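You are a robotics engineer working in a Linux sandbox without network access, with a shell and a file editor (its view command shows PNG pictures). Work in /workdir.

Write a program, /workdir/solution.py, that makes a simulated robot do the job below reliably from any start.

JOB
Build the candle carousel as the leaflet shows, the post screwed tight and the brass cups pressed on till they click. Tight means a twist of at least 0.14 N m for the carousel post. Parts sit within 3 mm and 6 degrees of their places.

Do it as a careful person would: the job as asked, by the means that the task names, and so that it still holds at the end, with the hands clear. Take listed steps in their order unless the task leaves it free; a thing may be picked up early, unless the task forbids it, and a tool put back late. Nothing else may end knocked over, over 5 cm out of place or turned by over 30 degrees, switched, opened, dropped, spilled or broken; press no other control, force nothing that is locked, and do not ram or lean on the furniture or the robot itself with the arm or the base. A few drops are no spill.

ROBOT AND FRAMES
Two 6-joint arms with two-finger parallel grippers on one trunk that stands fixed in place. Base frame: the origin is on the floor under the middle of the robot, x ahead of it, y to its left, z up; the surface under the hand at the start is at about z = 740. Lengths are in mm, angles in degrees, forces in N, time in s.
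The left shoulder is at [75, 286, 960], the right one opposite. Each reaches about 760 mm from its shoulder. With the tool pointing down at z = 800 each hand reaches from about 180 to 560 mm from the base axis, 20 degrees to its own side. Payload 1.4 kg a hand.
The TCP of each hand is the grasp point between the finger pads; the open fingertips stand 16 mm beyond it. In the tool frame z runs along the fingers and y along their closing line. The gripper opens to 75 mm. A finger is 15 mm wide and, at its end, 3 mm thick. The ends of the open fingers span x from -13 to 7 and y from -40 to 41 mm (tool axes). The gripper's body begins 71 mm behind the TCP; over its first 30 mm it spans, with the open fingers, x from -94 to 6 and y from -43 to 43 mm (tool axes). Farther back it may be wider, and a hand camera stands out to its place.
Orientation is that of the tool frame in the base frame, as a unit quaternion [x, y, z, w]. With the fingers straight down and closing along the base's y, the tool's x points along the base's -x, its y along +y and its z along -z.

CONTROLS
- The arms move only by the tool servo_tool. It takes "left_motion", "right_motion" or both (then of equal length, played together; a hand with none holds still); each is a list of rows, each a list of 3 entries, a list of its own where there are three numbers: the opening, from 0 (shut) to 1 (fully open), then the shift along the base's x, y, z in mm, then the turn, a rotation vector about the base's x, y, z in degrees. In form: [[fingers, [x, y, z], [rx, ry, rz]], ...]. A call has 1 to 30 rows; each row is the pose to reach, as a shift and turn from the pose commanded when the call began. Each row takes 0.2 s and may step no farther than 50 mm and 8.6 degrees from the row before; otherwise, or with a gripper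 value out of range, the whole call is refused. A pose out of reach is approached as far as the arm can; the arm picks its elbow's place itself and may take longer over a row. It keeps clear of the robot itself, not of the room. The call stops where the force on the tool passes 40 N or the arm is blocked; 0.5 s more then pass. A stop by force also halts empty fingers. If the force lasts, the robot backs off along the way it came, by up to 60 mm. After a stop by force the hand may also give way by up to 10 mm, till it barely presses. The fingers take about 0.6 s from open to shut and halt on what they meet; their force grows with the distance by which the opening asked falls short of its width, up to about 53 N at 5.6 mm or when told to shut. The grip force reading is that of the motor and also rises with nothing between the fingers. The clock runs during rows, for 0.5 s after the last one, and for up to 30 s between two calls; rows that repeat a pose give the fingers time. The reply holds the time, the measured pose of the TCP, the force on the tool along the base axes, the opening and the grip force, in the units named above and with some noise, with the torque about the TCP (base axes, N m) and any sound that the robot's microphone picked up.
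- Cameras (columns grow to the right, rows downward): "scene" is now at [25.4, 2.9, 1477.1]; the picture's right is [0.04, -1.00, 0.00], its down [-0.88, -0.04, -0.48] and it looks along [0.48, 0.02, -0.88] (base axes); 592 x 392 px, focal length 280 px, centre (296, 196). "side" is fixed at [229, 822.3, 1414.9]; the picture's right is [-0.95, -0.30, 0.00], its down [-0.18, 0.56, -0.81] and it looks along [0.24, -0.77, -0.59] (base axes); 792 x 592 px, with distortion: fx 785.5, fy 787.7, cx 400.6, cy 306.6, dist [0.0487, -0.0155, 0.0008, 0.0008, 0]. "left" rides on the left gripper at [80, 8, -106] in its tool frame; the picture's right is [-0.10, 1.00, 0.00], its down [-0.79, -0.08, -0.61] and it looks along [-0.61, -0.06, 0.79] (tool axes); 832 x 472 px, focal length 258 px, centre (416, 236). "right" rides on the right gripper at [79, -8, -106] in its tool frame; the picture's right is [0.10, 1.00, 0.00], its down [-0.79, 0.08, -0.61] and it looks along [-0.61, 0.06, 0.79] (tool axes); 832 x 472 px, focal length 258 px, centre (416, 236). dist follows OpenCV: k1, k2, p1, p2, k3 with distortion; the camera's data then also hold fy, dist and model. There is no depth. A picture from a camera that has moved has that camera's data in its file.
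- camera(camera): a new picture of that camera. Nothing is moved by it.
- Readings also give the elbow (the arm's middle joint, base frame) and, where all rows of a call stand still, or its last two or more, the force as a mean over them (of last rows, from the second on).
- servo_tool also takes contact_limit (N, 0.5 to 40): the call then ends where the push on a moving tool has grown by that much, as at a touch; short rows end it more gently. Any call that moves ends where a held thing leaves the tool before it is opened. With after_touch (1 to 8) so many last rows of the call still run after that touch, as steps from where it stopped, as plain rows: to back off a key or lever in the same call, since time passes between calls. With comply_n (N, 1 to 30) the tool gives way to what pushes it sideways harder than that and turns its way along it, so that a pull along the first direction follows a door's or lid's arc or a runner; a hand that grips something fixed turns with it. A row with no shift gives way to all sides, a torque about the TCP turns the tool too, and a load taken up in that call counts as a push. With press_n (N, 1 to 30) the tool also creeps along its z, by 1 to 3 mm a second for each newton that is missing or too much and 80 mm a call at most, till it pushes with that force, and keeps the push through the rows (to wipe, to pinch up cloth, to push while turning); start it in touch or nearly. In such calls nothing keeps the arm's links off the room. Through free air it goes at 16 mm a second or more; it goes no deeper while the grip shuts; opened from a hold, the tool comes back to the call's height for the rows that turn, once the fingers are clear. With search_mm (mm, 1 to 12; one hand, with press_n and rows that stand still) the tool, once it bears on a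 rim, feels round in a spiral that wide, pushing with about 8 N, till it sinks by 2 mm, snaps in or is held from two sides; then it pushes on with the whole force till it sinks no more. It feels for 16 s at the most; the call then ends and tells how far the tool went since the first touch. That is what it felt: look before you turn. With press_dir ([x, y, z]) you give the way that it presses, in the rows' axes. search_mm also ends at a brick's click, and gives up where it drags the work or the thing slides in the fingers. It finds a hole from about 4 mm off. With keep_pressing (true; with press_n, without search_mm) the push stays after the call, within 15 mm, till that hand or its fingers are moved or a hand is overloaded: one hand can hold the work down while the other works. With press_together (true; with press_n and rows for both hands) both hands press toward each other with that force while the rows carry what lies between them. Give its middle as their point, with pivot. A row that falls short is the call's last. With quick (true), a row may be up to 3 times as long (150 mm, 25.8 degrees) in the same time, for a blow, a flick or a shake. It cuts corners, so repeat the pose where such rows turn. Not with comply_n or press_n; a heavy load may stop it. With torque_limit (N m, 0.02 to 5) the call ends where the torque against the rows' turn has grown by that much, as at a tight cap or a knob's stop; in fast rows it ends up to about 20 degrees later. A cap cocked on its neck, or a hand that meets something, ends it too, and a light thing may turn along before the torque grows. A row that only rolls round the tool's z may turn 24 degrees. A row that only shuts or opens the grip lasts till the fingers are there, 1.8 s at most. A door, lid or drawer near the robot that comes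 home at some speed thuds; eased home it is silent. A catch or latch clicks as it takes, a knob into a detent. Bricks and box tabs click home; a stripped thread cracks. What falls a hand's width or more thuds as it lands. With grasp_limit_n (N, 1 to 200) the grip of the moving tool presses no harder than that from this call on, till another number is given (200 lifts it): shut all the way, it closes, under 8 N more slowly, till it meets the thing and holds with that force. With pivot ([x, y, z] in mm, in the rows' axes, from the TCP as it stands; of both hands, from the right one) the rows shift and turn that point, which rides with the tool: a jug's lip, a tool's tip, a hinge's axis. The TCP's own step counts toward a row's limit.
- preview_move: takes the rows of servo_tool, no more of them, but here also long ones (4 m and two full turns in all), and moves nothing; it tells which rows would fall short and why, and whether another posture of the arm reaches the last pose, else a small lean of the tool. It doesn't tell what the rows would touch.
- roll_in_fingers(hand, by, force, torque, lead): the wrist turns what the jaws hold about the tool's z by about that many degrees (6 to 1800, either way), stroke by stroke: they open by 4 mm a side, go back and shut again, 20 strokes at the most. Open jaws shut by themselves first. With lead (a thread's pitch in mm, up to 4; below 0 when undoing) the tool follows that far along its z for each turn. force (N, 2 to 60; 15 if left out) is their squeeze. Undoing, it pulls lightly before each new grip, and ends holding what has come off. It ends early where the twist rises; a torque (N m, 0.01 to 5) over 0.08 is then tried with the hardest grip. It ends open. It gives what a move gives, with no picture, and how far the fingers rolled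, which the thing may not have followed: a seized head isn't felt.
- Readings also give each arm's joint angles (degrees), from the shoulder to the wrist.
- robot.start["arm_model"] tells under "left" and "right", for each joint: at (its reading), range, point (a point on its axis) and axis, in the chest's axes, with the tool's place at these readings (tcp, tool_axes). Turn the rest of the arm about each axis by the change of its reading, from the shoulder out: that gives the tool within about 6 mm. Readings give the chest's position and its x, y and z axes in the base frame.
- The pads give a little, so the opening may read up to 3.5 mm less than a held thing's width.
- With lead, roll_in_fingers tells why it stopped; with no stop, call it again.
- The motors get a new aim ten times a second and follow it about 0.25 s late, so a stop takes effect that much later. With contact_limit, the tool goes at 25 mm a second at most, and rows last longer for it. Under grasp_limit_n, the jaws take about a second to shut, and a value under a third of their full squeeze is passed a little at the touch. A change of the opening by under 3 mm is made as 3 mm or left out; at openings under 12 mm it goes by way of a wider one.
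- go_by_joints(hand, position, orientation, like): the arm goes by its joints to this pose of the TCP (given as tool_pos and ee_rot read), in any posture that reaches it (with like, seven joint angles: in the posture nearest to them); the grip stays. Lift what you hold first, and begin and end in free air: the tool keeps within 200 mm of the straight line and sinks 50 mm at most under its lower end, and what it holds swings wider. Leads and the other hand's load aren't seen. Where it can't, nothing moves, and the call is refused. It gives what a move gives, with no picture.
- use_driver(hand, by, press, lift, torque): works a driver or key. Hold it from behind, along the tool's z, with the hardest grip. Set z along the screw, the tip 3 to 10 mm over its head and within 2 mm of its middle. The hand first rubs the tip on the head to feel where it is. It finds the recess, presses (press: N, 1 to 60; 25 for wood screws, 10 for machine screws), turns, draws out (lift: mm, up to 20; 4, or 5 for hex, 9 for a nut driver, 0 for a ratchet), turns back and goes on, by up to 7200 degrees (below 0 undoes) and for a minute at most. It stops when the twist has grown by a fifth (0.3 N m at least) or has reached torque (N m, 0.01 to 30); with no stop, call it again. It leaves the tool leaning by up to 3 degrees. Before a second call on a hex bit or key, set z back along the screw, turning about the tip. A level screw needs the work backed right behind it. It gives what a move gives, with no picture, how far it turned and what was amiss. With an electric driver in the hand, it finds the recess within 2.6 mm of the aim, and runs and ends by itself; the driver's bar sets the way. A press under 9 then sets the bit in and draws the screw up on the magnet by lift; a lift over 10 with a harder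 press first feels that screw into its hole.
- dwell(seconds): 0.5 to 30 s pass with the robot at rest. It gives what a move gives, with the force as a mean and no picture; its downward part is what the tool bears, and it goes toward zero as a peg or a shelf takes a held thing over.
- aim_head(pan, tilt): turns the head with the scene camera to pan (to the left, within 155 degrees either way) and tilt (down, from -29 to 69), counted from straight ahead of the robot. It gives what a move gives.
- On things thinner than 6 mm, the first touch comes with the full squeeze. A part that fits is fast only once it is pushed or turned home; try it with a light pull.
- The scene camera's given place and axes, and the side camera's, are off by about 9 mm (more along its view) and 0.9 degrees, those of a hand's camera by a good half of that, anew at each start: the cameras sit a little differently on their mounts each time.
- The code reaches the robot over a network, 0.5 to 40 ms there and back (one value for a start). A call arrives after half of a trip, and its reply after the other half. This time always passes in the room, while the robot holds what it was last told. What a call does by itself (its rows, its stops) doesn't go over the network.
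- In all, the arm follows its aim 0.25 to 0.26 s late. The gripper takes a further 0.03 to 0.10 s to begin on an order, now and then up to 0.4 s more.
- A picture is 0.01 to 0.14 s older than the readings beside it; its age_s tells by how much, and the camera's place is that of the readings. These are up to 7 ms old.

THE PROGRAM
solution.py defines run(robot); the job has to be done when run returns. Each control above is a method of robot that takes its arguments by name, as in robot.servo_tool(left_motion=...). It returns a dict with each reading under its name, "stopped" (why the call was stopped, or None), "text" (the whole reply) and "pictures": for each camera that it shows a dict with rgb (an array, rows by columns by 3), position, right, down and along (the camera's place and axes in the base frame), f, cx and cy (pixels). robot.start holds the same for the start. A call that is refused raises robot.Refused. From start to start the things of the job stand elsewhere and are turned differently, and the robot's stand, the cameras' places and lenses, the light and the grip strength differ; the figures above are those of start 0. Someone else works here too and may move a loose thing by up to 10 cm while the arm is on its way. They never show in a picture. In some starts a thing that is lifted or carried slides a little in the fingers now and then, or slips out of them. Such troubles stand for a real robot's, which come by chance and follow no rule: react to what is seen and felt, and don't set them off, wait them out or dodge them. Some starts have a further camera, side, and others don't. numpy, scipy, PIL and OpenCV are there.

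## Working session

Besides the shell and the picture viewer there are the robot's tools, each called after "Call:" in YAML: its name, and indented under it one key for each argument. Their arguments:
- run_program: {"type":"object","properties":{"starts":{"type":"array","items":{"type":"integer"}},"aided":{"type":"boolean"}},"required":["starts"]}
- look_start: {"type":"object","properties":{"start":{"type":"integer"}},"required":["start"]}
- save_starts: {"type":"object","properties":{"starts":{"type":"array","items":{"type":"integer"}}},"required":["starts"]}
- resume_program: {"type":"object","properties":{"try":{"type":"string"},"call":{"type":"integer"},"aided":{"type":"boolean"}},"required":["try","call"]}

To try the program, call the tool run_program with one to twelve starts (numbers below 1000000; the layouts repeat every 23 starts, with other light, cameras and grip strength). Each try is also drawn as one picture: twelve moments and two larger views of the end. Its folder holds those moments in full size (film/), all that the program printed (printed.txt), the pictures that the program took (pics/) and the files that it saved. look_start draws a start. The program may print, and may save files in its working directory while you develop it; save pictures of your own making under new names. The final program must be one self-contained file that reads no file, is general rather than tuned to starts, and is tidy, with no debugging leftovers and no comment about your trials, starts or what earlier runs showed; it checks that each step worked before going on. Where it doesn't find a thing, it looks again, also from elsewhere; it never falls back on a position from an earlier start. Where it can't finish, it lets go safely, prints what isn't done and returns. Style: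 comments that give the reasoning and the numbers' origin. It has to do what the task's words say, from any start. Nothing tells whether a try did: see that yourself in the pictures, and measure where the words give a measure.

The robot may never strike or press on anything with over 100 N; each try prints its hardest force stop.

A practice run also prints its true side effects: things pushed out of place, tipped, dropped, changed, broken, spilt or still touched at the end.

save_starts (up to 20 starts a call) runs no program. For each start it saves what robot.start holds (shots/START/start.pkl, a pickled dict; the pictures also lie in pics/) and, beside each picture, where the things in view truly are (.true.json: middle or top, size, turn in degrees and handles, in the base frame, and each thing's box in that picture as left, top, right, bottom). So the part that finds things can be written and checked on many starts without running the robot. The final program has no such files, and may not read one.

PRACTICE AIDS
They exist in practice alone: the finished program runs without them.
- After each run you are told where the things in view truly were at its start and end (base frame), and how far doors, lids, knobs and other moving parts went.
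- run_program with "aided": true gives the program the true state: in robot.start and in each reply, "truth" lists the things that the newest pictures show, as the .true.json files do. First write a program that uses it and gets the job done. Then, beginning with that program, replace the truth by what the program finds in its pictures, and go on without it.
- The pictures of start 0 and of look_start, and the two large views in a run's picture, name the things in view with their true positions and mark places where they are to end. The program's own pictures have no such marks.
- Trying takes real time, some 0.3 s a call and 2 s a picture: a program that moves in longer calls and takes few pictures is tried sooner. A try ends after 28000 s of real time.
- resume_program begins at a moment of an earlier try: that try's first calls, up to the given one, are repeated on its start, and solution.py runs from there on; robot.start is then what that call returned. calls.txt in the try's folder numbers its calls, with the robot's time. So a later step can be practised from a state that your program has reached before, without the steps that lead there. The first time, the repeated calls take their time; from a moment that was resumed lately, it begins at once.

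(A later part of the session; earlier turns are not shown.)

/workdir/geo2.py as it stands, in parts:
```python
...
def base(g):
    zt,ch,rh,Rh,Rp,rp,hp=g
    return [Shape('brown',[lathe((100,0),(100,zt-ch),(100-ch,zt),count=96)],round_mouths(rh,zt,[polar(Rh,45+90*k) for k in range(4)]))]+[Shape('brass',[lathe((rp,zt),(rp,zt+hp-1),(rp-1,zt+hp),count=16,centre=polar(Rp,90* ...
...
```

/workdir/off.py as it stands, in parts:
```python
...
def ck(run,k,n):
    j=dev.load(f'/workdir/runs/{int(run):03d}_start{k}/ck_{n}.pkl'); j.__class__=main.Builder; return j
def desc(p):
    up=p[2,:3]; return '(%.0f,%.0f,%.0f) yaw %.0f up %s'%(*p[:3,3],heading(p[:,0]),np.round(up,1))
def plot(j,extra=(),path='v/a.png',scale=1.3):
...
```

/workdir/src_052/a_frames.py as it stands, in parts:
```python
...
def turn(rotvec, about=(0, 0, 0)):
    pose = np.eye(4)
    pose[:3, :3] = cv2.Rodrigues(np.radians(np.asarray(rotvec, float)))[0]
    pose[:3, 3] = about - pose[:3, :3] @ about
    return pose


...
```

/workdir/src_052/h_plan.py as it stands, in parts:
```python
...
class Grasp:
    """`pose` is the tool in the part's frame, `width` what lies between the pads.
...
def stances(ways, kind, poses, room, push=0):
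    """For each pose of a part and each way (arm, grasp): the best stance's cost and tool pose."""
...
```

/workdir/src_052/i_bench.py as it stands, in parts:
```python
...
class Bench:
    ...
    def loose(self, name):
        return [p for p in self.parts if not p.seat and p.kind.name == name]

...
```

```bash
cd /workdir && cat src/j_handle.py
```

```text
# ---------------------------------------------------------------------------------------------
# Taking and putting
# ---------------------------------------------------------------------------------------------

def spun_like(kind, pose, other):
    """A round part's pose, turned about its own axis to match another."""
    return pose @ turn(heading((inv(pose) @ other)[:, 0]) * Z) if kind.round else pose


def rack_follows(part, low, high):
    """Whether the wood round a lifted part has kept its place in the picture, not on the table."""
    def wood(shot, view):
        seen = shot.hidden + shot.mask(part.shape, shot.tool @ part.held, 4) == 0
        layers = np.dstack([np.maximum(shot.colour("brown"), shot.colour("beech")), seen])
        return view.flat(layers, TABLE + 20, part.pose[:2, 3] - 60, (120, 120), 1)

    maps = np.array([wood(low, low), wood(high, low), wood(high, high)])
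    follows, stays = (np.abs(maps[1:] - maps[0])[..., 0] * maps[..., 1].min(0)).sum((1, 2))
    return follows < 0.7 * stays


class Hands(Bench):
    def hover(self, arm, tool, wanted):
        """The posture that far out from a tool pose, or as far as the arm has reach and room."""
        tools = np.array([lifted(tool, d) for d in np.arange(0, wanted + 1, 5.0)])
        postures, slack = arm.solve(tools)
        free = self.room().behind_fingers(arm, postures, arm.opening)
        good = (slack > 1) & (free > min(free[0], 8) - 3)
        return postures[max(np.argmin(np.r_[good, False]) - 1, 0)]

    def in_front(self, shot, part):
        """Where other parts hide a part in a picture."""
        def depths(other):
            return apply(inv(shot.eye) @ other.pose, other.shape.corners)[:, 2]

        nearer = depths(part).mean() - 15
        return sum((shot.mask(other.shape, other.pose, 3) for other in self.parts
                    if depths(other).max() > 20 and depths(other).mean() < nearer),
                   np.zeros_like(shot.hidden))

    def sight(self, shot, part, wide):
        """Updates a loose part's pose from a close picture; a `wide` search also finds it if it
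        has been nudged or has tipped over."""
        kind, covered = part.kind, [self.in_front(shot, part)]

        def fit_from(start, spread, reaches):
            lean = 0.3 if kind.round and abs(start[2, 2]) > 0.98 else 4
            return Fit([shot], part.showing, start, [spread, spread, 1.5, lean, lean, spread + 1],
                       reaches, covered=covered)

        fit = fit_from(part.pose, 3, (6, 4, 3, 2))
        if fit.count < 25:
            return  # it is hidden from here, so what was seen before has to do
        if fit.share < (0.9 if wide else 0.6):
            about = apply(part.pose, part.shape.middle)
            tipped = [kind.resting(up, heading(part.pose[:, 0]), about[:2])
                      for up, _ in kind.rests[:min(kind.usual, 2)]
                      if wide and angle_between(up, part.pose[2, :3]) > 20]
            nudges = np.array([twist([x, y, 0, 0, 0, yaw], about) for x in range(-15, 16, 3)
                               for y in range(-15, 16, 3) for yaw in range(-16, 17, 4)])
            for pose, margin in zip([part.pose, *tipped], (0, 0.1, 0.1)):
                other = fit_from(best_overlap(shot, part.shape, nudges @ pose), 6, (8, 5, 3, 2, 2))
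                fit = other if other.share > fit.share + margin else fit
        if fit.share < 0.45:
            self.fallen |= {kind.name} if kind.round else set()
            raise Trouble(f"a {kind.name} is not where it was")
        part.pose = right_way_round(kind, [shot], fit.pose)

    def take(self, leg):
        """Picks a part up; returns False if it lies so differently that a new plan is needed."""
        arm, part, grasp = leg.arm, leg.part, leg.grasp
        before, tool = part.pose, inv(part.pose) @ leg.take

        def as_planned(wide):
            self.sight(arm.look(), part, wide)
            part.pose = spun_like(part.kind, part.pose, before)
            change = norm(gap(part.pose @ tool, leg.take).reshape(2, 3))
            return (change < (15 if wide else 25)).all() and arm.solve(part.pose @ tool)[1] > -2

        def check_free(goal, within):
            if norm(gap(goal, arm.pose)[:3]) > within:
                raise Trouble(f"something keeps the fingers from a {part.kind.name}")

        arm.opening = grasp.opening
        self.travel(arm, bent(self.hover(arm, leg.take, 75)))
        if not as_planned(True):
            return False
        arm.follow([self.hover(arm, part.pose @ tool, 60)])
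        arm.move(lifted(part.pose @ tool, 14), contact_limit=20)
        if not as_planned(False):
            self.back_out(arm)
            return False
        # The hand lines up at the height that it has: after a move up, friction would bend
        # the last stretch down.
        goal = part.pose @ tool
        before_it = lifted(goal, np.clip((arm.pose - goal)[2, 3] / way_out(goal)[2], 9, 16))
        arm.settle(before_it, (1.5, 1.5, 4))
        check_free(before_it, 9)
        if not arm.lean(gap(goal, arm.pose)[:3], rows=5, contact_limit=20):
            arm.settle(goal, (1.2, 1.2, 1.5))
        check_free(goal, 6)
        # A firm grip would cant a vane's tenon in the rack and wedge it there.
        firmly, racked = 15 if grasp.loose else 30, part.shape is VANE and part.in_rack
        arm.grip(0, 4 if racked else firmly)
        if abs(arm.width - grasp.width) > 4 + 2 * grasp.loose or arm.width < 1:
            raise Trouble(f"the fingers closed to {arm.width:.1f} mm on a {part.kind.name}")
        # The pads centre the part and square it; only what lies along them stays as it was.
        offset = gap(inv(arm.pose) @ part.pose, inv(tool), apply(tool, PAD))
        part.held = twist(offset * [1, 0, 1, 0, 1, 0], PAD) @ grasp.squaring @ inv(tool)
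        part.gripped = part.hung = part.held
        arm.load, arm.load_width, part.choice = part, arm.width, leg.choice
        self.lift(leg)
        if racked:
            arm.grip(0, firmly)
        return True

    def lift(self, leg):
        """A part may wedge in its rack and take it along; then both are put back."""
        arm, start, lead = leg.arm, leg.arm.pose, leg.arm.lead
        if not leg.part.in_rack:
            arm.move(shift(30 * Z) @ start)
            return
        shots = []
        for step in (22, 16):
            arm.move(shift(step * Z) @ arm.pose)
            shots.append(arm.look())
        if rack_follows(leg.part, *shots):
            arm.follow(arm.solve(straight(arm.pose, start))[0] + lead, 0.15)
            self.let_go(leg)
            raise Trouble(f"the rack came along with a {leg.part.kind.name}")

    def feel_held(self, shot, part, sunk=-1, loose=False):
        """Updates how the part lies in the fingers, in which it may have slid.

        One picture hardly tells how far away it is. So each fit starts anew from how it was
        gripped, and errors along the line of sight don't add up. Once its foot is out of sight,
        the fit starts from how it hung before that.
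        """
        prior, shape = shot.tool @ (part.hung if sunk > 0 else part.gripped), part.shape.sunk(sunk)
        fit = Fit([shot], shape, prior, [0.8, 0.5, 0.8, 0.7, 2, 0.7], (5, 3, 2, 2),
                  shot.tool @ part.held, shot.tool)
        if fit.share < 0.85:
            slips = [twist([x, 0, z, 0, pitch, 0], PAD) for x in range(-6, 7, 2)
                     for z in range(-4, 11, 2) for pitch in range(-24, 25, 4)]
            if loose:
                slips += [turn([roll, pitch, yaw], PAD) for roll in range(-30, 31, 6)
                          for pitch in range(-24, 25, 4) for yaw in range(-16, 17, 4)]
            slid = best_overlap(shot, shape, shot.tool @ np.array(slips) @ part.held)
            spread = [3, 2, 4, 12, 8, 8] if loose else [3, 0.5, 4, 1, 6, 1]
            other = max((Fit([shot], shape, prior, spread, start=start, axes=shot.tool)
                         for start in (slid, fit.pose)), key=lambda fit: fit.share)
            # A freer fit always does somewhat better; a true slide mends most of what is amiss.
            if other.share > fit.share + 0.07 + 0.4 * (1 - fit.share):
                fit, part.gripped = other, inv(shot.tool) @ other.pose
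        part.held = inv(shot.tool) @ fit.pose
        if sunk <= 0:
            part.hung = part.held

    def find_seat(self, shot, bearer, wide):
        """Updates the base and the part that bears a seat."""
        load = shot.arm.load
        held = (shot.mask(load.shape, shot.tool @ load.held, 1) if load
                else np.zeros(shot.hidden.shape, np.uint8))
        rotor = sum(shot.mask(p.shape, p.pose, 2) for p in self.built("hub") + self.built("vane"))
        fit = Fit([shot], self.group(), self.base, [2, 2, 2, 0.3, 0.3, 1], (4, 3, 2),
                  covered=[held + rotor])
        if wide or fit.share < 0.62:
            fit = max(fit, Fit([shot], self.group(), self.base, [5, 5, 3, 0.5, 0.5, 3],
                               (16, 11, 7, 4, 3, 2), covered=[held + rotor]),
                      key=lambda fit: fit.share)
        if fit.count > 40:  # a hand that leans over the rotor doesn't have the base in view
            if fit.share < 0.4:
                raise Trouble("the base is not where it was")
            self.set_base(fit.pose)
        if bearer:
            # The hub spins on its spindle, and rocks on it by about 3 degrees.
            spins = bearer.shape is HUB
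            spread = [2, 2, 1.5, 2, 2, 5] if spins else [0.7, 0.7, 0.5, 0.5, 0.5, 0.1]
            prior = spun_like(bearer.kind, bearer.seat.pose, bearer.pose)
            fits = [Fit([shot], self.group(bearer), start, spread, (5, 3, 2), covered=[held])
                    for start in [prior] + spins * [best_turn([shot], SLOTTED_HUB, prior, 60)]]
            fit = max(fits, key=lambda fit: fit.share)
            if fit.share < 0.35 and fit.count > 20:  # the hub may hide all of the post
                raise Trouble(f"the {bearer.kind.name} is not where it was")
            bearer.home = inv(self.on(bearer.seat.bearer)) @ fit.pose
            self.set_base(self.base)

    def target(self, leg, height):
        """The tool pose in which the held part is that far above its goal."""
        part = leg.part
        goal = leg.seat.pose if leg.seat else leg.goal
        return shift(height * Z) @ spun_like(part.kind, goal, leg.put @ part.held) @ inv(part.held)

    def miss(self, leg):
        """How far the foot of the held part is from its home."""
        foot = leg.part.shape.corners[:, 2].min() * Z
        return gap(leg.arm.pose @ leg.part.held, leg.seat.pose, foot)[:3]

    def observe(self, leg, wide=False):
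        """A new picture of part and seat; returns how far the part is from its home."""
        shot = leg.arm.look()
        sunk = leg.seat.hides - (shot.tool @ leg.part.held - leg.seat.pose)[2, 3]
        self.feel_held(shot, leg.part, sunk + 1 if sunk > 2 and leg.seat.hides > 0 else -1)
        self.find_seat(shot, leg.seat.bearer, wide)
        return self.miss(leg)

    def let_go(self, leg):
        arm = leg.arm
        arm.grip(min(leg.grasp.width + 10, 75))
        self.back_out(arm)

    def back_out(self, arm, distance=40):
        start = arm.pose
        arm.move(arm.tool(self.hover(arm, start, distance)), 0.3)
        if norm(gap(arm.pose, start)[:3]) > 15:
            arm.rest()

    def set_down(self, leg):
        arm, part = leg.arm, leg.part
        self.travel(arm, self.hover(arm, self.target(leg, 0), 35))
        self.feel_held(arm.look(), part)
        arm.move(self.target(leg, 10))
        lead = arm.lead
        arm.lean(gap(self.target(leg, -7), arm.pose)[2] * Z, rows=6)
        arm.relax(lead)
        part.pose = shift((arm.pose @ part.held - leg.goal)[:3, 3] * [1, 1, 0]) @ leg.rest
        self.let_go(leg)

    def slide_in(self, leg, miss, aside):
        """Lowers the part onto its seat and nudges it till it is in; returns whether it is.

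        Friction makes a move miss by about a mm, which is more than the chamfers forgive. So
        the part may land on the rim, and is then slid towards the hole, barely pushing. The hub
        would spin away under a sliding vane, so that is lifted and put down anew instead.
        """
        arm, seat = leg.arm, leg.seat
        lag = gap(arm.aim, arm.reading)[:3]
        free_lag = lag[2]
        way, down = np.r_[aside - miss[:2], 0], (miss[2] - seat.depth + 2.5) * Z
        arm.lean(way - down / 3, way - down)
        pushed_at = np.inf
        for step in range(8):
            miss = self.miss(leg)
            if step % 3 == 2 or miss[2] < seat.inside or seat.spins:
                miss = self.observe(leg)
            if miss[2] < seat.inside:
                return True
            askew = gap(arm.pose @ leg.part.held, seat.pose)[3:]
            if seat.spins and (abs(askew[2]) > 6 or norm(askew[:2]) > 8):
                return False  # a vane turns the hub, or turns in the fingers, as it meets the rim
            deepest_lag = free_lag - (13 if miss[2] > seat.depth + 4 else 7)
            if miss[2] > seat.depth + 1:  # still in the air, held up by the joints' friction
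                lag[2] = np.clip(gap(arm.aim, arm.reading)[2], deepest_lag, lag[2])
            push = gap(arm.aim, arm.reading)[:3] - lag
            way = np.r_[aside - miss[:2] + polar(0.8 * (step > 2), 137 * step), 0]
            if miss[2] < min(seat.depth - 3.2, pushed_at - 0.7):
                pushed_at = miss[2]
                arm.lean(-5 * Z - push * [0.5, 0.5, 1])
                continue
            pushed_at = np.inf
            if miss[2] > seat.depth + 1 and lag[2] > deepest_lag and norm(way) < 1.5:
                arm.lean(0.6 * way - 3 * Z)
            elif seat.spins:
                arm.lean(12 * Z + 0.6 * way, 0.6 * way - np.clip(2.5 + push[2], -2, 3) * Z)
            else:
                # It takes a lead of 1.5 mm to break the friction of the joints and the rim.
                ahead = max(push @ unit(way), 0) * (step > 0) + norm(way) / 2 + 1.5
                arm.lean(min(ahead, 8) * unit(way) - 2 * Z - push)
        # A part that stays well below the rim through all these nudges is in, too.
        below_rim = (seat.inside + seat.depth) / 2
        return self.miss(leg)[2] < below_rim and self.observe(leg)[2] < below_rim

    def approach(self, leg):
        """Brings the held part over its seat; returns whether it still lies in the fingers as
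        planned. If it has slid up, the fingertips might land on the base before it is home."""
        arm, part = leg.arm, leg.part
        self.travel(arm, bent(self.hover(arm, self.target(leg, 0), leg.seat.depth + 35)))
        self.observe(leg, True)
        slid = gap(part.held, leg.held, apply(inv(leg.held), PAD))
        return norm(slid[:3]) < 3 and norm(slid[3:]) < 10

    def line_up(self, leg):
        """Holds the part just over its seat; returns how far it is from its home."""
        height = leg.seat.depth + 8
        leg.arm.move(self.target(leg, height), 0.3)
        miss = self.observe(leg)
        if norm(miss[:2]) > 4:
            leg.arm.lean(0.8 * (height * Z - miss))
            miss = self.observe(leg)
        return miss

    def insert(self, leg):
        """Brings the held part home and stops pushing; False if the seat has got out of reach.

        What the pictures leave open lies along the line of sight. If the part comes to rest on
        the rim, the height that it seems to have there tells by how much they are off.
        """
        arm, seat = leg.arm, leg.seat
        farther = seat.bias
        for spread in np.copysign(1.3, seat.bias) * np.array([0, 0, 1, -1, 2, -2]):
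            if arm.solve(self.target(leg, 0))[1] < -3:
                return False
            miss = self.line_up(leg)
            lead, snaps = arm.lead, arm.snaps
            sight = (seat.pose - arm.pose @ arm.mount)[:3, 3]
            sight /= norm(sight[:2])
            aside = (farther + spread) * sight[:2]
            home = self.slide_in(leg, miss, aside) and self.press(leg, lead, snaps)
            above = self.miss(leg)[2] - seat.depth
            arm.relax(lead)
            # A cup may snap on as late as this, and lifting it then would lift the base.
            if home or leg.part.shape is CUP and arm.snaps > snaps:
                return True
            if 0.7 < above < 3.5:
                farther = max(above / sight[2], -3)
            arm.lean((seat.depth + 20 - self.miss(leg)[2]) * Z, rows=5)
            self.observe(leg, True)
        raise Trouble(f"a {leg.part.kind.name} does not go into its seat")

    def press(self, leg, lead, snaps):
        """Pushes a part home; a cup straight down, harder and harder till it snaps."""
        arm = leg.arm
        if leg.part.kind.name != "cup":
            for _ in range(3):
                left = self.miss(leg)[2]
                if left < 2 or arm.lean(-min(left + 1, 6) * Z):
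                    break
            return self.miss(leg)[2] < 3.5
        arm.grip(0)
        floating, foot = arm.posture + lead, (arm.pose @ leg.part.held)[:3, 3]
        for newtons in range(12, 45, 4):
            stopped = arm.follow([floating + arm.spring(-newtons * Z, foot, arm.posture)], 0.3)
            if stopped == "out of reach" and arm.snaps == snaps:
                stopped = arm.lean(-6 * Z)
            if stopped or arm.snaps > snaps:
                break
        return arm.snaps > snaps
```

```bash
cd /workdir && cat src/i_bench.py; cat src/a_frames.py; cat dev.py stub.py build.py
```

```text
# ---------------------------------------------------------------------------------------------
# Looking over the table and moving about it
# ---------------------------------------------------------------------------------------------

# TCP, yaw and pitch from which the left camera sees its half of the table and the middle, each
# place from several sides. The right arm mirrors them.
TABLE_VIEWS = [((260, 380, 965), 0, -8), ((260, 170, 965), 0, -8), ((290, 20, 945), -70, 0),
               ((470, 100, 940), -25, 10), ((500, 330, 940), 0, 10), ((430, 400, 940), -80, 0),
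               ((380, 100, 940), 55, 0)]
PARKED = ((230, 430, 980), 25, 5)


def view_posture(arm, view):
    position, yaw, pitch = view
    pose = tool_pose(np.multiply(position, [1, arm.side, 1]), yaw * arm.side, pitch)
    return bent(inverse(arm.side, pose)[0])


def views_of(arm, point, count, height=935):
    """Postures, as unlike each other as can be, in which the camera sees a point well."""
    poses = []
    for yaw, pitch, roll, across, up in itertools.product(
            range(-120, 121, 20), (0, 15, 30), (-25, 0, 25), (-0.6, 0, 0.6), (0.25, 0.5)):
        pose = tool_pose([0, 0, height], yaw, pitch, roll)
        eye = pose @ arm.mount
        ray = unit(eye[:3, :3] @ [across, -up, 1])
        pose[:2, 3] = point[:2] - (eye[:3, 3] + ray * (TABLE + 20 - eye[2, 3]) / ray[2])[:2]
        if ray[2] < -0.6 and 270 < pose[0, 3] < 560 and pose[1, 3] * arm.side > -150:
            poses.append(pose)
    postures, slack = inverse(arm.side, np.reshape(poses, (-1, 4, 4)))
    postures, weight = postures[slack > 8], np.array([1, 1, 1, 1, 1, 0.4])
    if len(postures) <= count:
        return list(postures)
    chosen = [np.abs((postures - postures.mean(0)) * weight).sum(1).argmax()]
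    while len(chosen) < count:
        chosen.append(norm((postures[:, None] - postures[chosen]) * weight).min(1).argmax())
    return sorted(postures[chosen], key=lambda posture: -posture[5])


def cover(shot, shape, poses):
    """For each pose, how well a shape covers its colour in a picture, from -1 to 1."""
    def share(points):
        uv = shot.project(ride(poses, points))
        seen = sample(shot.hidden, uv) == 0
        return (shot.colour(shape.colour, uv) * seen).sum(1) / (seen.sum(1) + 1)

    return share(shape.core) - share(shape.halo)


def best_overlap(shot, shape, poses):
    return poses[cover(shot, shape, poses).argmax()]


def best_spin(shots, group, pose):
    """A group's pose, turned about its axis so that what it bears covers its colours. Of turns
    that look alike, the least is taken."""
    turns = np.arange(-180, 180, 2)
    poses = np.array([pose @ turn(a * Z) for a in turns])
    merit = sum(cover(shot, shape, poses @ at) for shot in shots for shape, at in group.others)
    return poses[(merit - np.abs(turns) / 180 * len(shots) / 2).argmax()]


def hang(arm, part):
    """How far the fingers, or the part in them, reach below the TCP."""
    lowest = apply(arm.pose @ part.held, part.shape.corners)[:, 2].min() if part else np.inf
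    return max(16, arm.pose[2, 3] - lowest)


ROTOR = ("hub", "vane")


class Bench:
    """The two arms, and what is known of the table."""

    def __init__(self, robot):
        self.arms = [Arm(robot, name) for name in ("left", "right")]
        self.base = shift([0, 0, TABLE])
        self.clutter, self.bare = np.zeros((0, 3)), None
        self.parts = []
        self.fallen = set()  # the kinds of which a part may have fallen
        self.busy = list(self.arms)  # those that are not parked

    def built(self, name=None):
        return [p for p in self.parts if p.seat and name in (None, p.kind.name)]

    def loose(self, name):
        return [p for p in self.parts if not p.seat and p.kind.name == name]

    def held(self):
        return [arm.load for arm in self.arms if arm.load]

    def free_seats(self, name):
        bearer, homes = FITS[name][:2]
        taken = [(part.seat.bearer, part.seat.number) for part in self.built(name)]
        return [Seat(self, name, b, k) for b in (self.built(bearer) if bearer else [None])
                for k in range(len(homes)) if (b, k) not in taken]

    def ways(self, name):
        return list(itertools.product(self.arms, GRASPS[name]))

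    def room(self, *without, rotor=False):
        without += tuple(self.held())
        return Room(self.clutter, self.base, [p for p in self.parts if p not in without], rotor)

    def on(self, bearer):
        return bearer.pose if bearer else self.base

    def set_base(self, pose):
        self.base = pose
        for part in sorted(self.built(), key=lambda part: list(KINDS).index(part.kind.name)):
            part.pose = self.on(part.seat.bearer) @ part.home

    def park(self, arm):
        if arm in self.busy:
            self.go(arm, view_posture(arm, PARKED), over=170)
            self.busy.remove(arm)
            arm.rest(always=True)

    def go(self, arm, posture, over=95):
        load = arm.load and apply(arm.load.held, arm.load.shape.skin[:150])
        stopped = arm.follow(route(arm, posture, self.room(), load, over))
        if stopped:
            raise Trouble(f"the {arm.name} arm was stopped on its way: {stopped}")
        arm.rest(always=norm(gap(arm.aim, arm.reading)[:2]) > 20)

    def travel(self, arm, posture, over=95):
        """Only one arm at a time is over the table, so they never meet."""
        for other in self.arms:
            if other is not arm:
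                self.park(other)
        if arm not in self.busy:
            self.busy.append(arm)
        self.go(arm, posture, over)

    def pictures(self, arm, postures):
        shots = []
        for posture in postures:
            lowest = TABLE + (229 if self.built("hub") else 170) + hang(arm, arm.load)
            # Up here the wrist trails its aim by some degrees, and the aim has to be in reach.
            self.travel(arm, np.minimum(raised(arm, posture, lowest)[-1], HIGHEST - 6), over=170)
            shot = arm.look()
            if arm.load:
                shot.hidden |= shot.mask(arm.load.shape, arm.pose @ arm.load.held, 12)
            shots.append(shot)
        return shots

    def overview(self, arm, round_):
        """One hand's pictures of the table, each round from somewhat different places."""
        aside = np.array([*polar(min(15 * round_, 45), 137 * round_), 0])
        return self.pictures(arm, [view_posture(arm, (position + aside, yaw, pitch))
                                   for position, yaw, pitch in TABLE_VIEWS])

    def first_look(self, round_):
        """Calibrates both arms and surveys the table."""
        shots = []
        for arm in self.arms:
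            arm.errors, arm.mounts = Arm.TYPICAL, []
            own = self.overview(arm, round_)
            find_mount(arm, own)
            shots += [arm.place(shot) for shot in own]
            shots += self.pictures(arm, views_of(arm, spot_base(shots)[:3, 3], 5 + round_ % 3))
        self.base = calibrate(self.arms, shots)
        self.survey(shots, round_)

    def overviews(self, round_):
        return [shot for arm in sorted(self.arms, key=lambda arm: arm not in self.busy)
                for shot in self.overview(arm, round_)]

    def look_again(self, round_):
        shots = self.overviews(round_)
        self.find_base(shots)
        self.survey(shots, round_)

    def survey(self, shots, round_):
        """Takes stock; if a part is missing, once more with pictures from elsewhere added."""
        self.take_stock(shots)
        if len(self.parts) < sum(kind.count for kind in KINDS.values()):
            self.take_stock(shots + self.overviews(round_ + 4))

    def group(self, bearer=None):
        """The base, or a part on it, with all that it bears; the rotor turns by itself.

        Of a vane only the bar counts, since the play of its slot moves the blade by millimetres.
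        """
        others = [(VANE.sunk(13, 27) if part.shape is VANE else part.showing,
                   inv(self.on(bearer)) @ part.pose) for part in self.built()
                  if (part.seat.bearer is bearer if bearer else part.kind.name not in ROTOR)]
        if bearer:
            return Group(SLOTTED_HUB if bearer.shape is HUB else bearer.shape, others)
        taken = [cup.seat.number for cup in self.built("cup")]
        return Group(BASE, others + [(PIN, shift([*pin, 20])) for k, pin in enumerate(PINS)
                                     if k not in taken])

    def find_base(self, shots):
        """Finds the base with all that is built on it, wherever it has been put."""
        spot = spot_base(shots)
        middle = spot[:3, 3] + 20 * Z
        shots = sorted((s for s in shots if s.sees(s.project([middle]))[0]),
                       key=lambda s: norm(s.eye[:3, 3] - middle))[:5]
        group = self.group()
        spot = Fit(shots, RIM, spot, [20, 20, 0.5, 0.1, 0.1, 0.1], (16, 11, 7, 5, 3)).pose
        fit = Fit(shots, group, best_spin(shots, group, spot @ turn(heading(self.base[:, 0]) * Z)),
                  [5, 5, 0.5, 0.1, 0.1, 4])
        # The pictures disagree by a pixel or two, and in some the rotor hides most of the base.
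        if all(Fit([shot], group, fit.pose, [3, 3, 3, 1, 1, 1], (4, 3, 2)).share < 0.4
               for shot in shots):
            raise Trouble("the base is not in sight")
        self.set_base(fit.pose)
        for hub in self.built("hub"):
            group = self.group(hub)
            start = (best_spin(shots, group, hub.pose) if group.others
                     else best_turn(shots, SLOTTED_HUB, hub.pose, 60))
            pose = Fit(shots, group, start, [1, 1, 1, 1, 1, 4]).pose
            hub.home = inv(hub.seat.bearer.pose) @ pose
            self.set_base(self.base)

    def take_stock(self, shots):
        """Finds all loose parts and everything that is in the way."""
        self.find_parts(Survey(shots))
        self.clutter, self.bare = map_clutter(shots, [(BASE, self.base)] + [
            (p.shape, p.pose) for p in self.parts if p not in self.held()])

    def find_parts(self, survey):
        for part in self.built():
            # Empty seats score under -0.3; a part in the rotor's shade may score as low as -0.1.
            bearer, least = part.seat.bearer, 0 if part.kind.name in ROTOR else -0.45
            if (bearer and not bearer.seat or survey.presence(part.shape, part.pose) < least
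                    or survey.askew(part.shape, part.pose) is not part.pose):
                print(f"a {part.kind.name} has left its seat")
                part.seat = None
                self.fallen.add(part.kind.name)
        old, self.parts = self.parts, self.built() + self.held()
        for name, kind in KINDS.items():
            missing = kind.count - sum(part.kind is kind for part in self.parts)
            found = survey.find(kind, self.base, [part.pose for part in self.built(name)],
                                [seat.pose for seat in self.free_seats(name)],
                                name in self.fallen) if missing else []
            for pose in found[:missing]:
                self.parts.append(Part(kind, pose))
                for other in old:
                    if other.kind is kind and overlap(kind, pose, other.pose):
                        self.parts[-1].failures = other.failures
            if kind.shape is CUP:
                self.count_snapped_cups()

    def count_snapped_cups(self):
        """A cup that has snapped on stays on, whatever went wrong afterwards. It must not pass
        for a loose one, since lifting it would lift the base."""
        for cup, seat in itertools.product(self.loose("cup"), self.free_seats("cup")):
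            if (sum(arm.snaps for arm in self.arms) > len(self.built("cup"))
                    and norm((cup.pose - seat.pose)[:3, 3]) < 8):
                cup.seat, cup.home, cup.pose = seat, seat.home, seat.pose
"""Builds the candle carousel in the leaflet's order: post, trees, cups, candles, hub, vanes.

The motors' readings miss the true hand by degrees, so everything rests on the hand cameras:
the arms are first calibrated on the carousel's base, every part is found by fitting its shape
to pictures, and each part is steered onto its seat with both of them in one picture.
Lengths are in mm, angles in degrees, and a pose is a 4 x 4 matrix.
"""
import copy
import itertools
import re
from functools import cache, cached_property

import cv2
import numpy as np
from scipy import ndimage
from scipy.optimize import least_squares
from scipy.spatial import ConvexHull, cKDTree
from scipy.spatial.transform import Rotation


class Trouble(Exception):
    """One attempt at a step went wrong; the caller may look again and retry."""


# ---------------------------------------------------------------------------------------------
# Poses
# ---------------------------------------------------------------------------------------------

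X, Y, Z = np.eye(3)
TABLE = 740.0


def norm(v):
    return np.linalg.norm(v, axis=-1)


def unit(v):
    return v / np.maximum(norm(v), 1e-9)[..., None]


def wrap(angle, period=360.0):
    return (angle + period / 2) % period - period / 2


def ramp(x, zero, one):
    return np.clip((x - zero) / (one - zero), 0, 1)


def shift(v):
    pose = np.eye(4)
    pose[:3, 3] = v
    return pose


def turn(rotvec, about=(0, 0, 0)):
    pose = np.eye(4)
    pose[:3, :3] = cv2.Rodrigues(np.radians(np.asarray(rotvec, float)))[0]
    pose[:3, 3] = about - pose[:3, :3] @ about
    return pose


def twist(step, about):
    """A turn by step[3:] about a point, then a shift by step[:3]."""
    return shift(step[:3]) @ turn(step[3:], about)


def inv(pose):
    return np.linalg.inv(pose)


def apply(pose, points):
    return np.asarray(points, float) @ pose[:3, :3].T + pose[:3, 3]


def ride(poses, points):
    """Points as each of several poses carries them."""
    return np.c_[points[:, :3], np.ones(len(points))] @ poses[..., :3, :].swapaxes(-1, -2)


def rotvec(pose):
    return Rotation.from_matrix(pose[..., :3, :3]).as_rotvec(degrees=True)


def gap(to, start, point=(0, 0, 0)):
    """The twist from one pose to another, about a point given in the body's own frame."""
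    return np.r_[apply(to, point) - apply(start, point), rotvec(to @ inv(start))]


def heading(v):
    return np.degrees(np.arctan2(v[1], v[0]))


def angle_between(a, b):
    return np.degrees(np.arctan2(norm(np.cross(a, b)), np.dot(a, b)))


def tilt(pose):
    return angle_between(pose[:3, 2], Z)


def swing(a, b):
    """The shortest rotation vector that takes direction a to direction b."""
    return unit(np.cross(a, b)) * angle_between(a, b)


def tool_pose(position, yaw=0.0, pitch=0.0, roll=0.0):
    """Fingers down, the camera looking along yaw; pitch leans the fingertips that way."""
    return (shift(position) @ turn(yaw * Z) @ turn(roll * X) @ turn(-pitch * Y)
            @ np.diag([-1.0, 1, -1, 1]))
"development only: recording, checkpoints, overlays"
import pickle,os,sys,time,numpy as np,cv2,main
np.set_printoptions(precision=1,suppress=True,linewidth=190)
class Rec:
    def __init__(s,robot,n=0): s.r=robot; s.start=robot.start; s.Refused=robot.Refused; s.n=n; s.log=[]; s.shots=[]; s.marks={}
    def __getattr__(s,name):
        if name.startswith('_'): raise AttributeError(name)
        def call(**k):
            r=getattr(s.r,name)(**k); s.n+=1; s.log.append((s.n,name,k,{a:b for a,b in r.items() if a!='pictures'})); return r
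        return call
R=None
def install(robot,n=0):
    global R; R=Rec(robot,n); look=main.Arm.look; init=main.Fit.__init__
    def look2(a):
        s=look(a); s.rec=dict(n=R.n,arm=a.name,eye=s.eye,tool=s.tool,width=s.width,f=s.f,centre=s.centre,fits=[],tag=sys._getframe(1).f_code.co_name); R.shots.append(s.rec); return s
    def init2(f,shots,shape,prior,*a,**k):
        init(f,shots,shape,prior,*a,**k)
        if len(shots)==1 and hasattr(shots[0],'rec') and shots[0].rec['tag']!='pictures':
            name=[n for n,v in vars(main).items() if isinstance(v,main.Shape) and v.pieces is getattr(shape,'first',shape).pieces and v.mouths is getattr(shape,'first',shape).mouths]; shots[0].rec['fits'].append(dict(shape=name[0] if name else '?',pose=f.pose,prior=prior,share=f.share,count=f.count,doubt=f.doubt))
    main.Arm.look=look2; main.Fit.__init__=init2; return R
class P(pickle.Pickler):
    def persistent_id(s,o):
        if isinstance(o,Rec): return ('robot',)
        if R and o is R.Refused: return ('none',)
        if isinstance(o,main.Kind): return ('kind',o.name)
        if isinstance(o,main.Shape): return ('shape',[n for n,v in vars(main).items() if v is o][0])
        if isinstance(o,main.Shot): return ('none',)
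class U(pickle.Unpickler):
    def persistent_load(s,p): return R if p[0]=='robot' else main.KINDS[p[1]] if p[0]=='kind' else getattr(main,p[1]) if p[0]=='shape' else None
def mark(job,label=''):
    for a in job.arms: a.reply={k:v for k,v in a.reply.items() if k!='pictures'}
    with open(f'ck_{R.n}.pkl','wb') as f: P(f).dump(job)
    R.marks[R.n]=label
def load(path):
    j=U(open(path,'rb')).load(); j.__dict__.setdefault('last',None); j.__dict__.setdefault('shifted',j.__dict__.get('slid',False)); [a.__dict__.setdefault('adrift',False) for a in j.arms]; [p.seat.__dict__.setdefault('bias',0) for p in j.parts if p.seat]; j.__dict__.setdefault('fallen',set()); j.refused=R.Refused if R else None
    for p in j.parts:
        if len(p.failures)!=2*len(main.GRASPS[p.kind.name]): p.failures=np.zeros(2*len(main.GRASPS[p.kind.name]))
    c=j.clutter; tall=c[c[:,2]>740+86]; pts=np.vstack([main.apply(p.pose,p.shape.skin) for p in j.parts if p.kind.name in('vane','candle') and not p.seat]+[np.zeros((1,3))])
    bad=tall[main.cKDTree(pts[:,:2]).query(tall[:,:2])[0]<20]
    if len(bad) and int(path.split('runs/')[1][:3])<36: j.clutter=c[~((main.cKDTree(bad[:,:2]).query(c[:,:2])[0]<1)&(c[:,2]>741))]
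    return j
def save(): pickle.dump(dict(log=R.log,shots=R.shots,marks=R.marks),open('dev.pkl','wb'))
def begin(robot,cls):
    "a fresh job, or the checkpoint named in /workdir/resume.txt if this is a resumed try"
    if robot.start.get('clock',0)>0 or 'left_tool_pos' not in robot.start:
        def off(line):
            d,n=line.split(); j=load(f'/workdir/runs/{d}/ck_{n}.pkl'); S=robot.start
            if 'left_tool_pos' in S: return sum(main.norm(a.reading[:3,3]-S[a.name+'_tool_pos']) for a in j.arms)
            return min(main.norm((a.reading@a.given_mount)[:3,3]-S['pictures'][a.name]['position']) for a in j.arms if a.name in S['pictures'])
        d,n=min(open('/workdir/resume.txt').read().strip().split('\n'),key=off).split()
        install(robot,int(n)); job=load(f'/workdir/runs/{d}/ck_{n}.pkl'); job.__class__=cls; print('resumed',d,n); return job,True
    return cls(install(robot)),False
def trace(*a):
    with open('trace.txt','a') as f: print(*a,file=f)
class Stop(Exception): pass
class J(main.Builder):
  def miss(s,leg):
    m=super().miss(leg); t='%.1f,%.1f,%.1f'%tuple(m[:3]); s.tr.append(t+"'"*(sys._getframe(1).f_code.co_name=='observe')); return m
  def slide_in(s,*a):
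    s.tr.append('['); r=super().slide_in(*a); s.tr.append(']'); return r
  def due(s):
    n=super().due()
    if os.path.exists('/workdir/only.txt'):
      n=next(iter([k for k in open('/workdir/only.txt').read().split() if len(s.built(k))<main.KINDS[k].count]),None if s.tight else 'tree')
    return n
  def go(s,arm,posture,over=95):
    D=s.__dict__.setdefault('dropped',[]); want=open('/workdir/drop.txt').read().split() if os.path.exists('/workdir/drop.txt') else []
    p=arm.load
    if p and D.count(p.kind.name)<want.count(p.kind.name) and main.norm(arm.tool(posture)[:2,3]-s.base[:2,3])<150 and sys._getframe(2).f_code.co_name=='insert' and not getattr(p,'fell',0):
      p.fell=1; D.append(p.kind.name); path=main.route(arm,posture,s.room(),main.apply(p.held,p.shape.skin[:150]),over)
      k=int(len(path)*np.random.default_rng(R.n+int(s.base[0,3]*10)).uniform(.2,.7)); arm.follow(path[:k]); arm.load=None; arm.opening=arm.width+6; arm.follow(path[k:k+20]); raise main.Trouble('TEST drop of a '+p.kind.name)
    return super().go(arm,posture,over)
  def press(s,leg,*a):
    n=R.n; r=super().press(leg,*a); s.tr+=['P%d%s%d'%(R.n-n,' ' if r else '! ',leg.arm.force[2])]*(R.n>n); return r
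  def check(s,shot,part):
    p=part.pose
    try: return super().check(shot,part)
    finally: f=shot.rec['fits'][-1]; s.tr.append('chk %s %.2f%s'%(main.gap(f['pose'],f['prior'])[2:5],f['share'],'' if part.seat else ' LOOSE'))
  def turn_rotor(s,a):
    h=s.built('hub')[0]; p=h.pose; r=super().turn_rotor(a); s.tr.append('turn %d %s got %.0f'%(a,r,main.gap(h.pose,p)[5])); return r
  def retreat(s):
    if not getattr(s,'skip',0): super().retreat()
  def look_again(s,r):
    if r>int(open('/workdir/cap.txt').read()): mark(s); raise Stop
    if not s.__dict__.pop('skip',0): super().look_again(r)
  def take(s,leg):
    try: r=super().take(leg); s.tr+=[] if r else ['REPLAN']; return r
    finally: s.tr.append('w%.1f'%leg.arm.width)
  def lift(s,leg):
    p=leg.arm.pose
    try: super().lift(leg); s.tr.append('lift %s w%.1f'%(main.gap(leg.arm.pose,p)[:3],leg.arm.width)) if leg.part.kind.in_rack(leg.part.pose) else 0
    finally: pass
  def step(s):
    mark(s)
    if os.path.exists('/workdir/stop.txt') and eval(open('/workdir/stop.txt').read()): raise Stop
    s.tr=[]; s.t0=time.time(); n=R.n
    try: super().step()
    except Exception as t: s.tr.append('TROUBLE %s'%t); raise
    finally: trace(n,*s.tr)
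  def carry(s,leg):
    s.tr+=[leg.part.kind.name,leg.arm.name[0],leg.choice%len(main.GRASPS[leg.part.kind.name]),'%s%.1f %.0fs'%('=' if leg.seat else '>',leg.cost,time.time()-s.t0)]; super().carry(leg)
  def screw(s,post):
    b=s.base; super().screw(post); s.tr+=['screw',main.gap(s.base,b)[[0,1,5]]]
  def take_stock(s,shots):
    super().take_stock(shots); trace(R.n,'stock',s.base[:2,3],*['%s%d'%(n[:2],len(s.loose(n))) for n in main.KINDS],[(p.kind.name,round(main.tilt(p.pose))) for p in s.parts if p.kind.round and main.tilt(p.pose)>10])
def go(robot,until=None):
    import traceback
    job,resumed=begin(robot,J)
    try:
        job.skip=resumed; job.build(); mark(job); job.stand_back(); print('built',[len(job.built(k)) for k in main.KINDS])
    except Stop: print('stopped',[len(job.built(k)) for k in main.KINDS])
    except Exception: print(traceback.format_exc()[-700:])
    finally: save()
import sys; sys.path.insert(0,'/workdir')
import dev
def run(robot): dev.go(robot)
import glob,sys
src=''.join(open(f).read() for f in sorted(glob.glob('/workdir/src/*.py')))
open('/workdir/main.py','w').write(src)
```

```bash
cd /workdir && export OMP_NUM_THREADS=1 OPENBLAS_NUM_THREADS=1 && ls runs/052_start82/ | head -60 && tail -12 runs/052_start82/trace.txt && cat > q1.py <<'E'
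from off import *
j=ck(52,82,497)
for p in j.parts:
    if not p.seat and p.kind.name=='cup': print(desc(p.pose), p.failures.sum())
print(j.base[:3,3])
plot(j)
cup=j.loose('cup')[0]
room=j.room(cup)
# which grasps of a broad family reach it?
import itertools
for h in (5,7,10,14,17):
  for roll in (-24,-12,0,12,24):
    for pitch in (30,38,45,50,55,60):
      g=Grasp(h*Z,turn(180*Y)@turn(roll*X),pitch,24,7,3,np.inf,True)
      c,t=stances([(a,g) for a in j.arms],cup.kind,[cup.pose],room)
      if np.isfinite(c).any(): print(h,roll,pitch,c)
E
python q1.py
```

```text
calls.txt
ck_168.pkl
ck_194.pkl
ck_219.pkl
ck_248.pkl
ck_264.pkl
ck_292.pkl
ck_328.pkl
ck_357.pkl
ck_380.pkl
ck_424.pkl
ck_449.pkl
ck_497.pkl
ck_50.pkl
ck_517.pkl
ck_548.pkl
ck_579.pkl
ck_610.pkl
ck_641.pkl
ck_65.pkl
ck_662.pkl
ck_693.pkl
ck_724.pkl
ck_755.pkl
ck_786.pkl
ck_817.pkl
ck_819.pkl
ck_91.pkl
dev.pkl
film
film.png
pics
printed.txt
solution.py
trace.txt
641 candle r 26 >2.1 46s lift [-2.4  1.3 31. ] w12.8 w12.8
662 TROUBLE no hand can bring a cup to its seat
693 stock [ 451.  -101.4] po0 tr0 cu1 ca4 hu1 va6 [('cup', 180)]
693 TROUBLE no hand can bring a cup to its seat
724 stock [ 450.9 -101.9] po0 tr0 cu1 ca4 hu1 va6 [('cup', 180)]
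724 TROUBLE no hand can bring a cup to its seat
755 stock [ 450.4 -102.3] po0 tr0 cu1 ca4 hu1 va6 [('cup', 180)]
755 TROUBLE no hand can bring a cup to its seat
786 stock [ 450.7 -101.8] po0 tr0 cu1 ca4 hu1 va6 [('cup', 180)]
786 TROUBLE no hand can bring a cup to its seat
817 stock [ 450.4 -102.2] po0 tr0 cu1 ca4 hu1 va6 [('cup', 180)]
817 TROUBLE no hand can bring a cup to its seat
(719,-414,764) yaw 180 up [ 0. -0. -1.] 0.0
[ 451.3 -101.9  739.4]
5 -24 38 [[inf 1.6]]
5 -24 45 [[inf 1.6]]
5 -24 50 [[inf 3.2]]
5 -12 50 [[inf 2.9]]
5 12 45 [[inf 1.7]]
5 12 50 [[inf 2.9]]
5 24 38 [[inf 1.6]]
5 24 45 [[inf 1.6]]
5 24 50 [[inf 3.3]]
7 -24 38 [[inf 1.8]]
7 -24 45 [[inf 1.8]]
7 -24 50 [[inf 5.7]]
7 -12 50 [[inf 4.2]]
7 12 45 [[inf 1.7]]
7 12 50 [[inf 4.2]]
7 24 38 [[inf 1.7]]
7 24 45 [[inf 1.8]]
7 24 50 [[inf 5.8]]
10 -24 38 [[inf 2.3]]
10 -24 45 [[inf 2.4]]
10 -12 50 [[inf 9.5]]
10 12 45 [[inf  2.]]
10 12 50 [[inf 9.6]]
10 24 38 [[inf 2.3]]
10 24 45 [[inf 2.4]]
14 -24 38 [[inf 4.2]]
14 -24 45 [[inf 4.5]]
14 12 45 [[inf 2.5]]
14 24 38 [[inf 4.1]]
14 24 45 [[inf 4.4]]
17 -24 38 [[ inf 14.5]]
17 -24 45 [[ inf 14.8]]
17 12 45 [[inf 3.5]]
17 24 38 [[ inf 14.4]]
17 24 45 [[ inf 14.8]]
```

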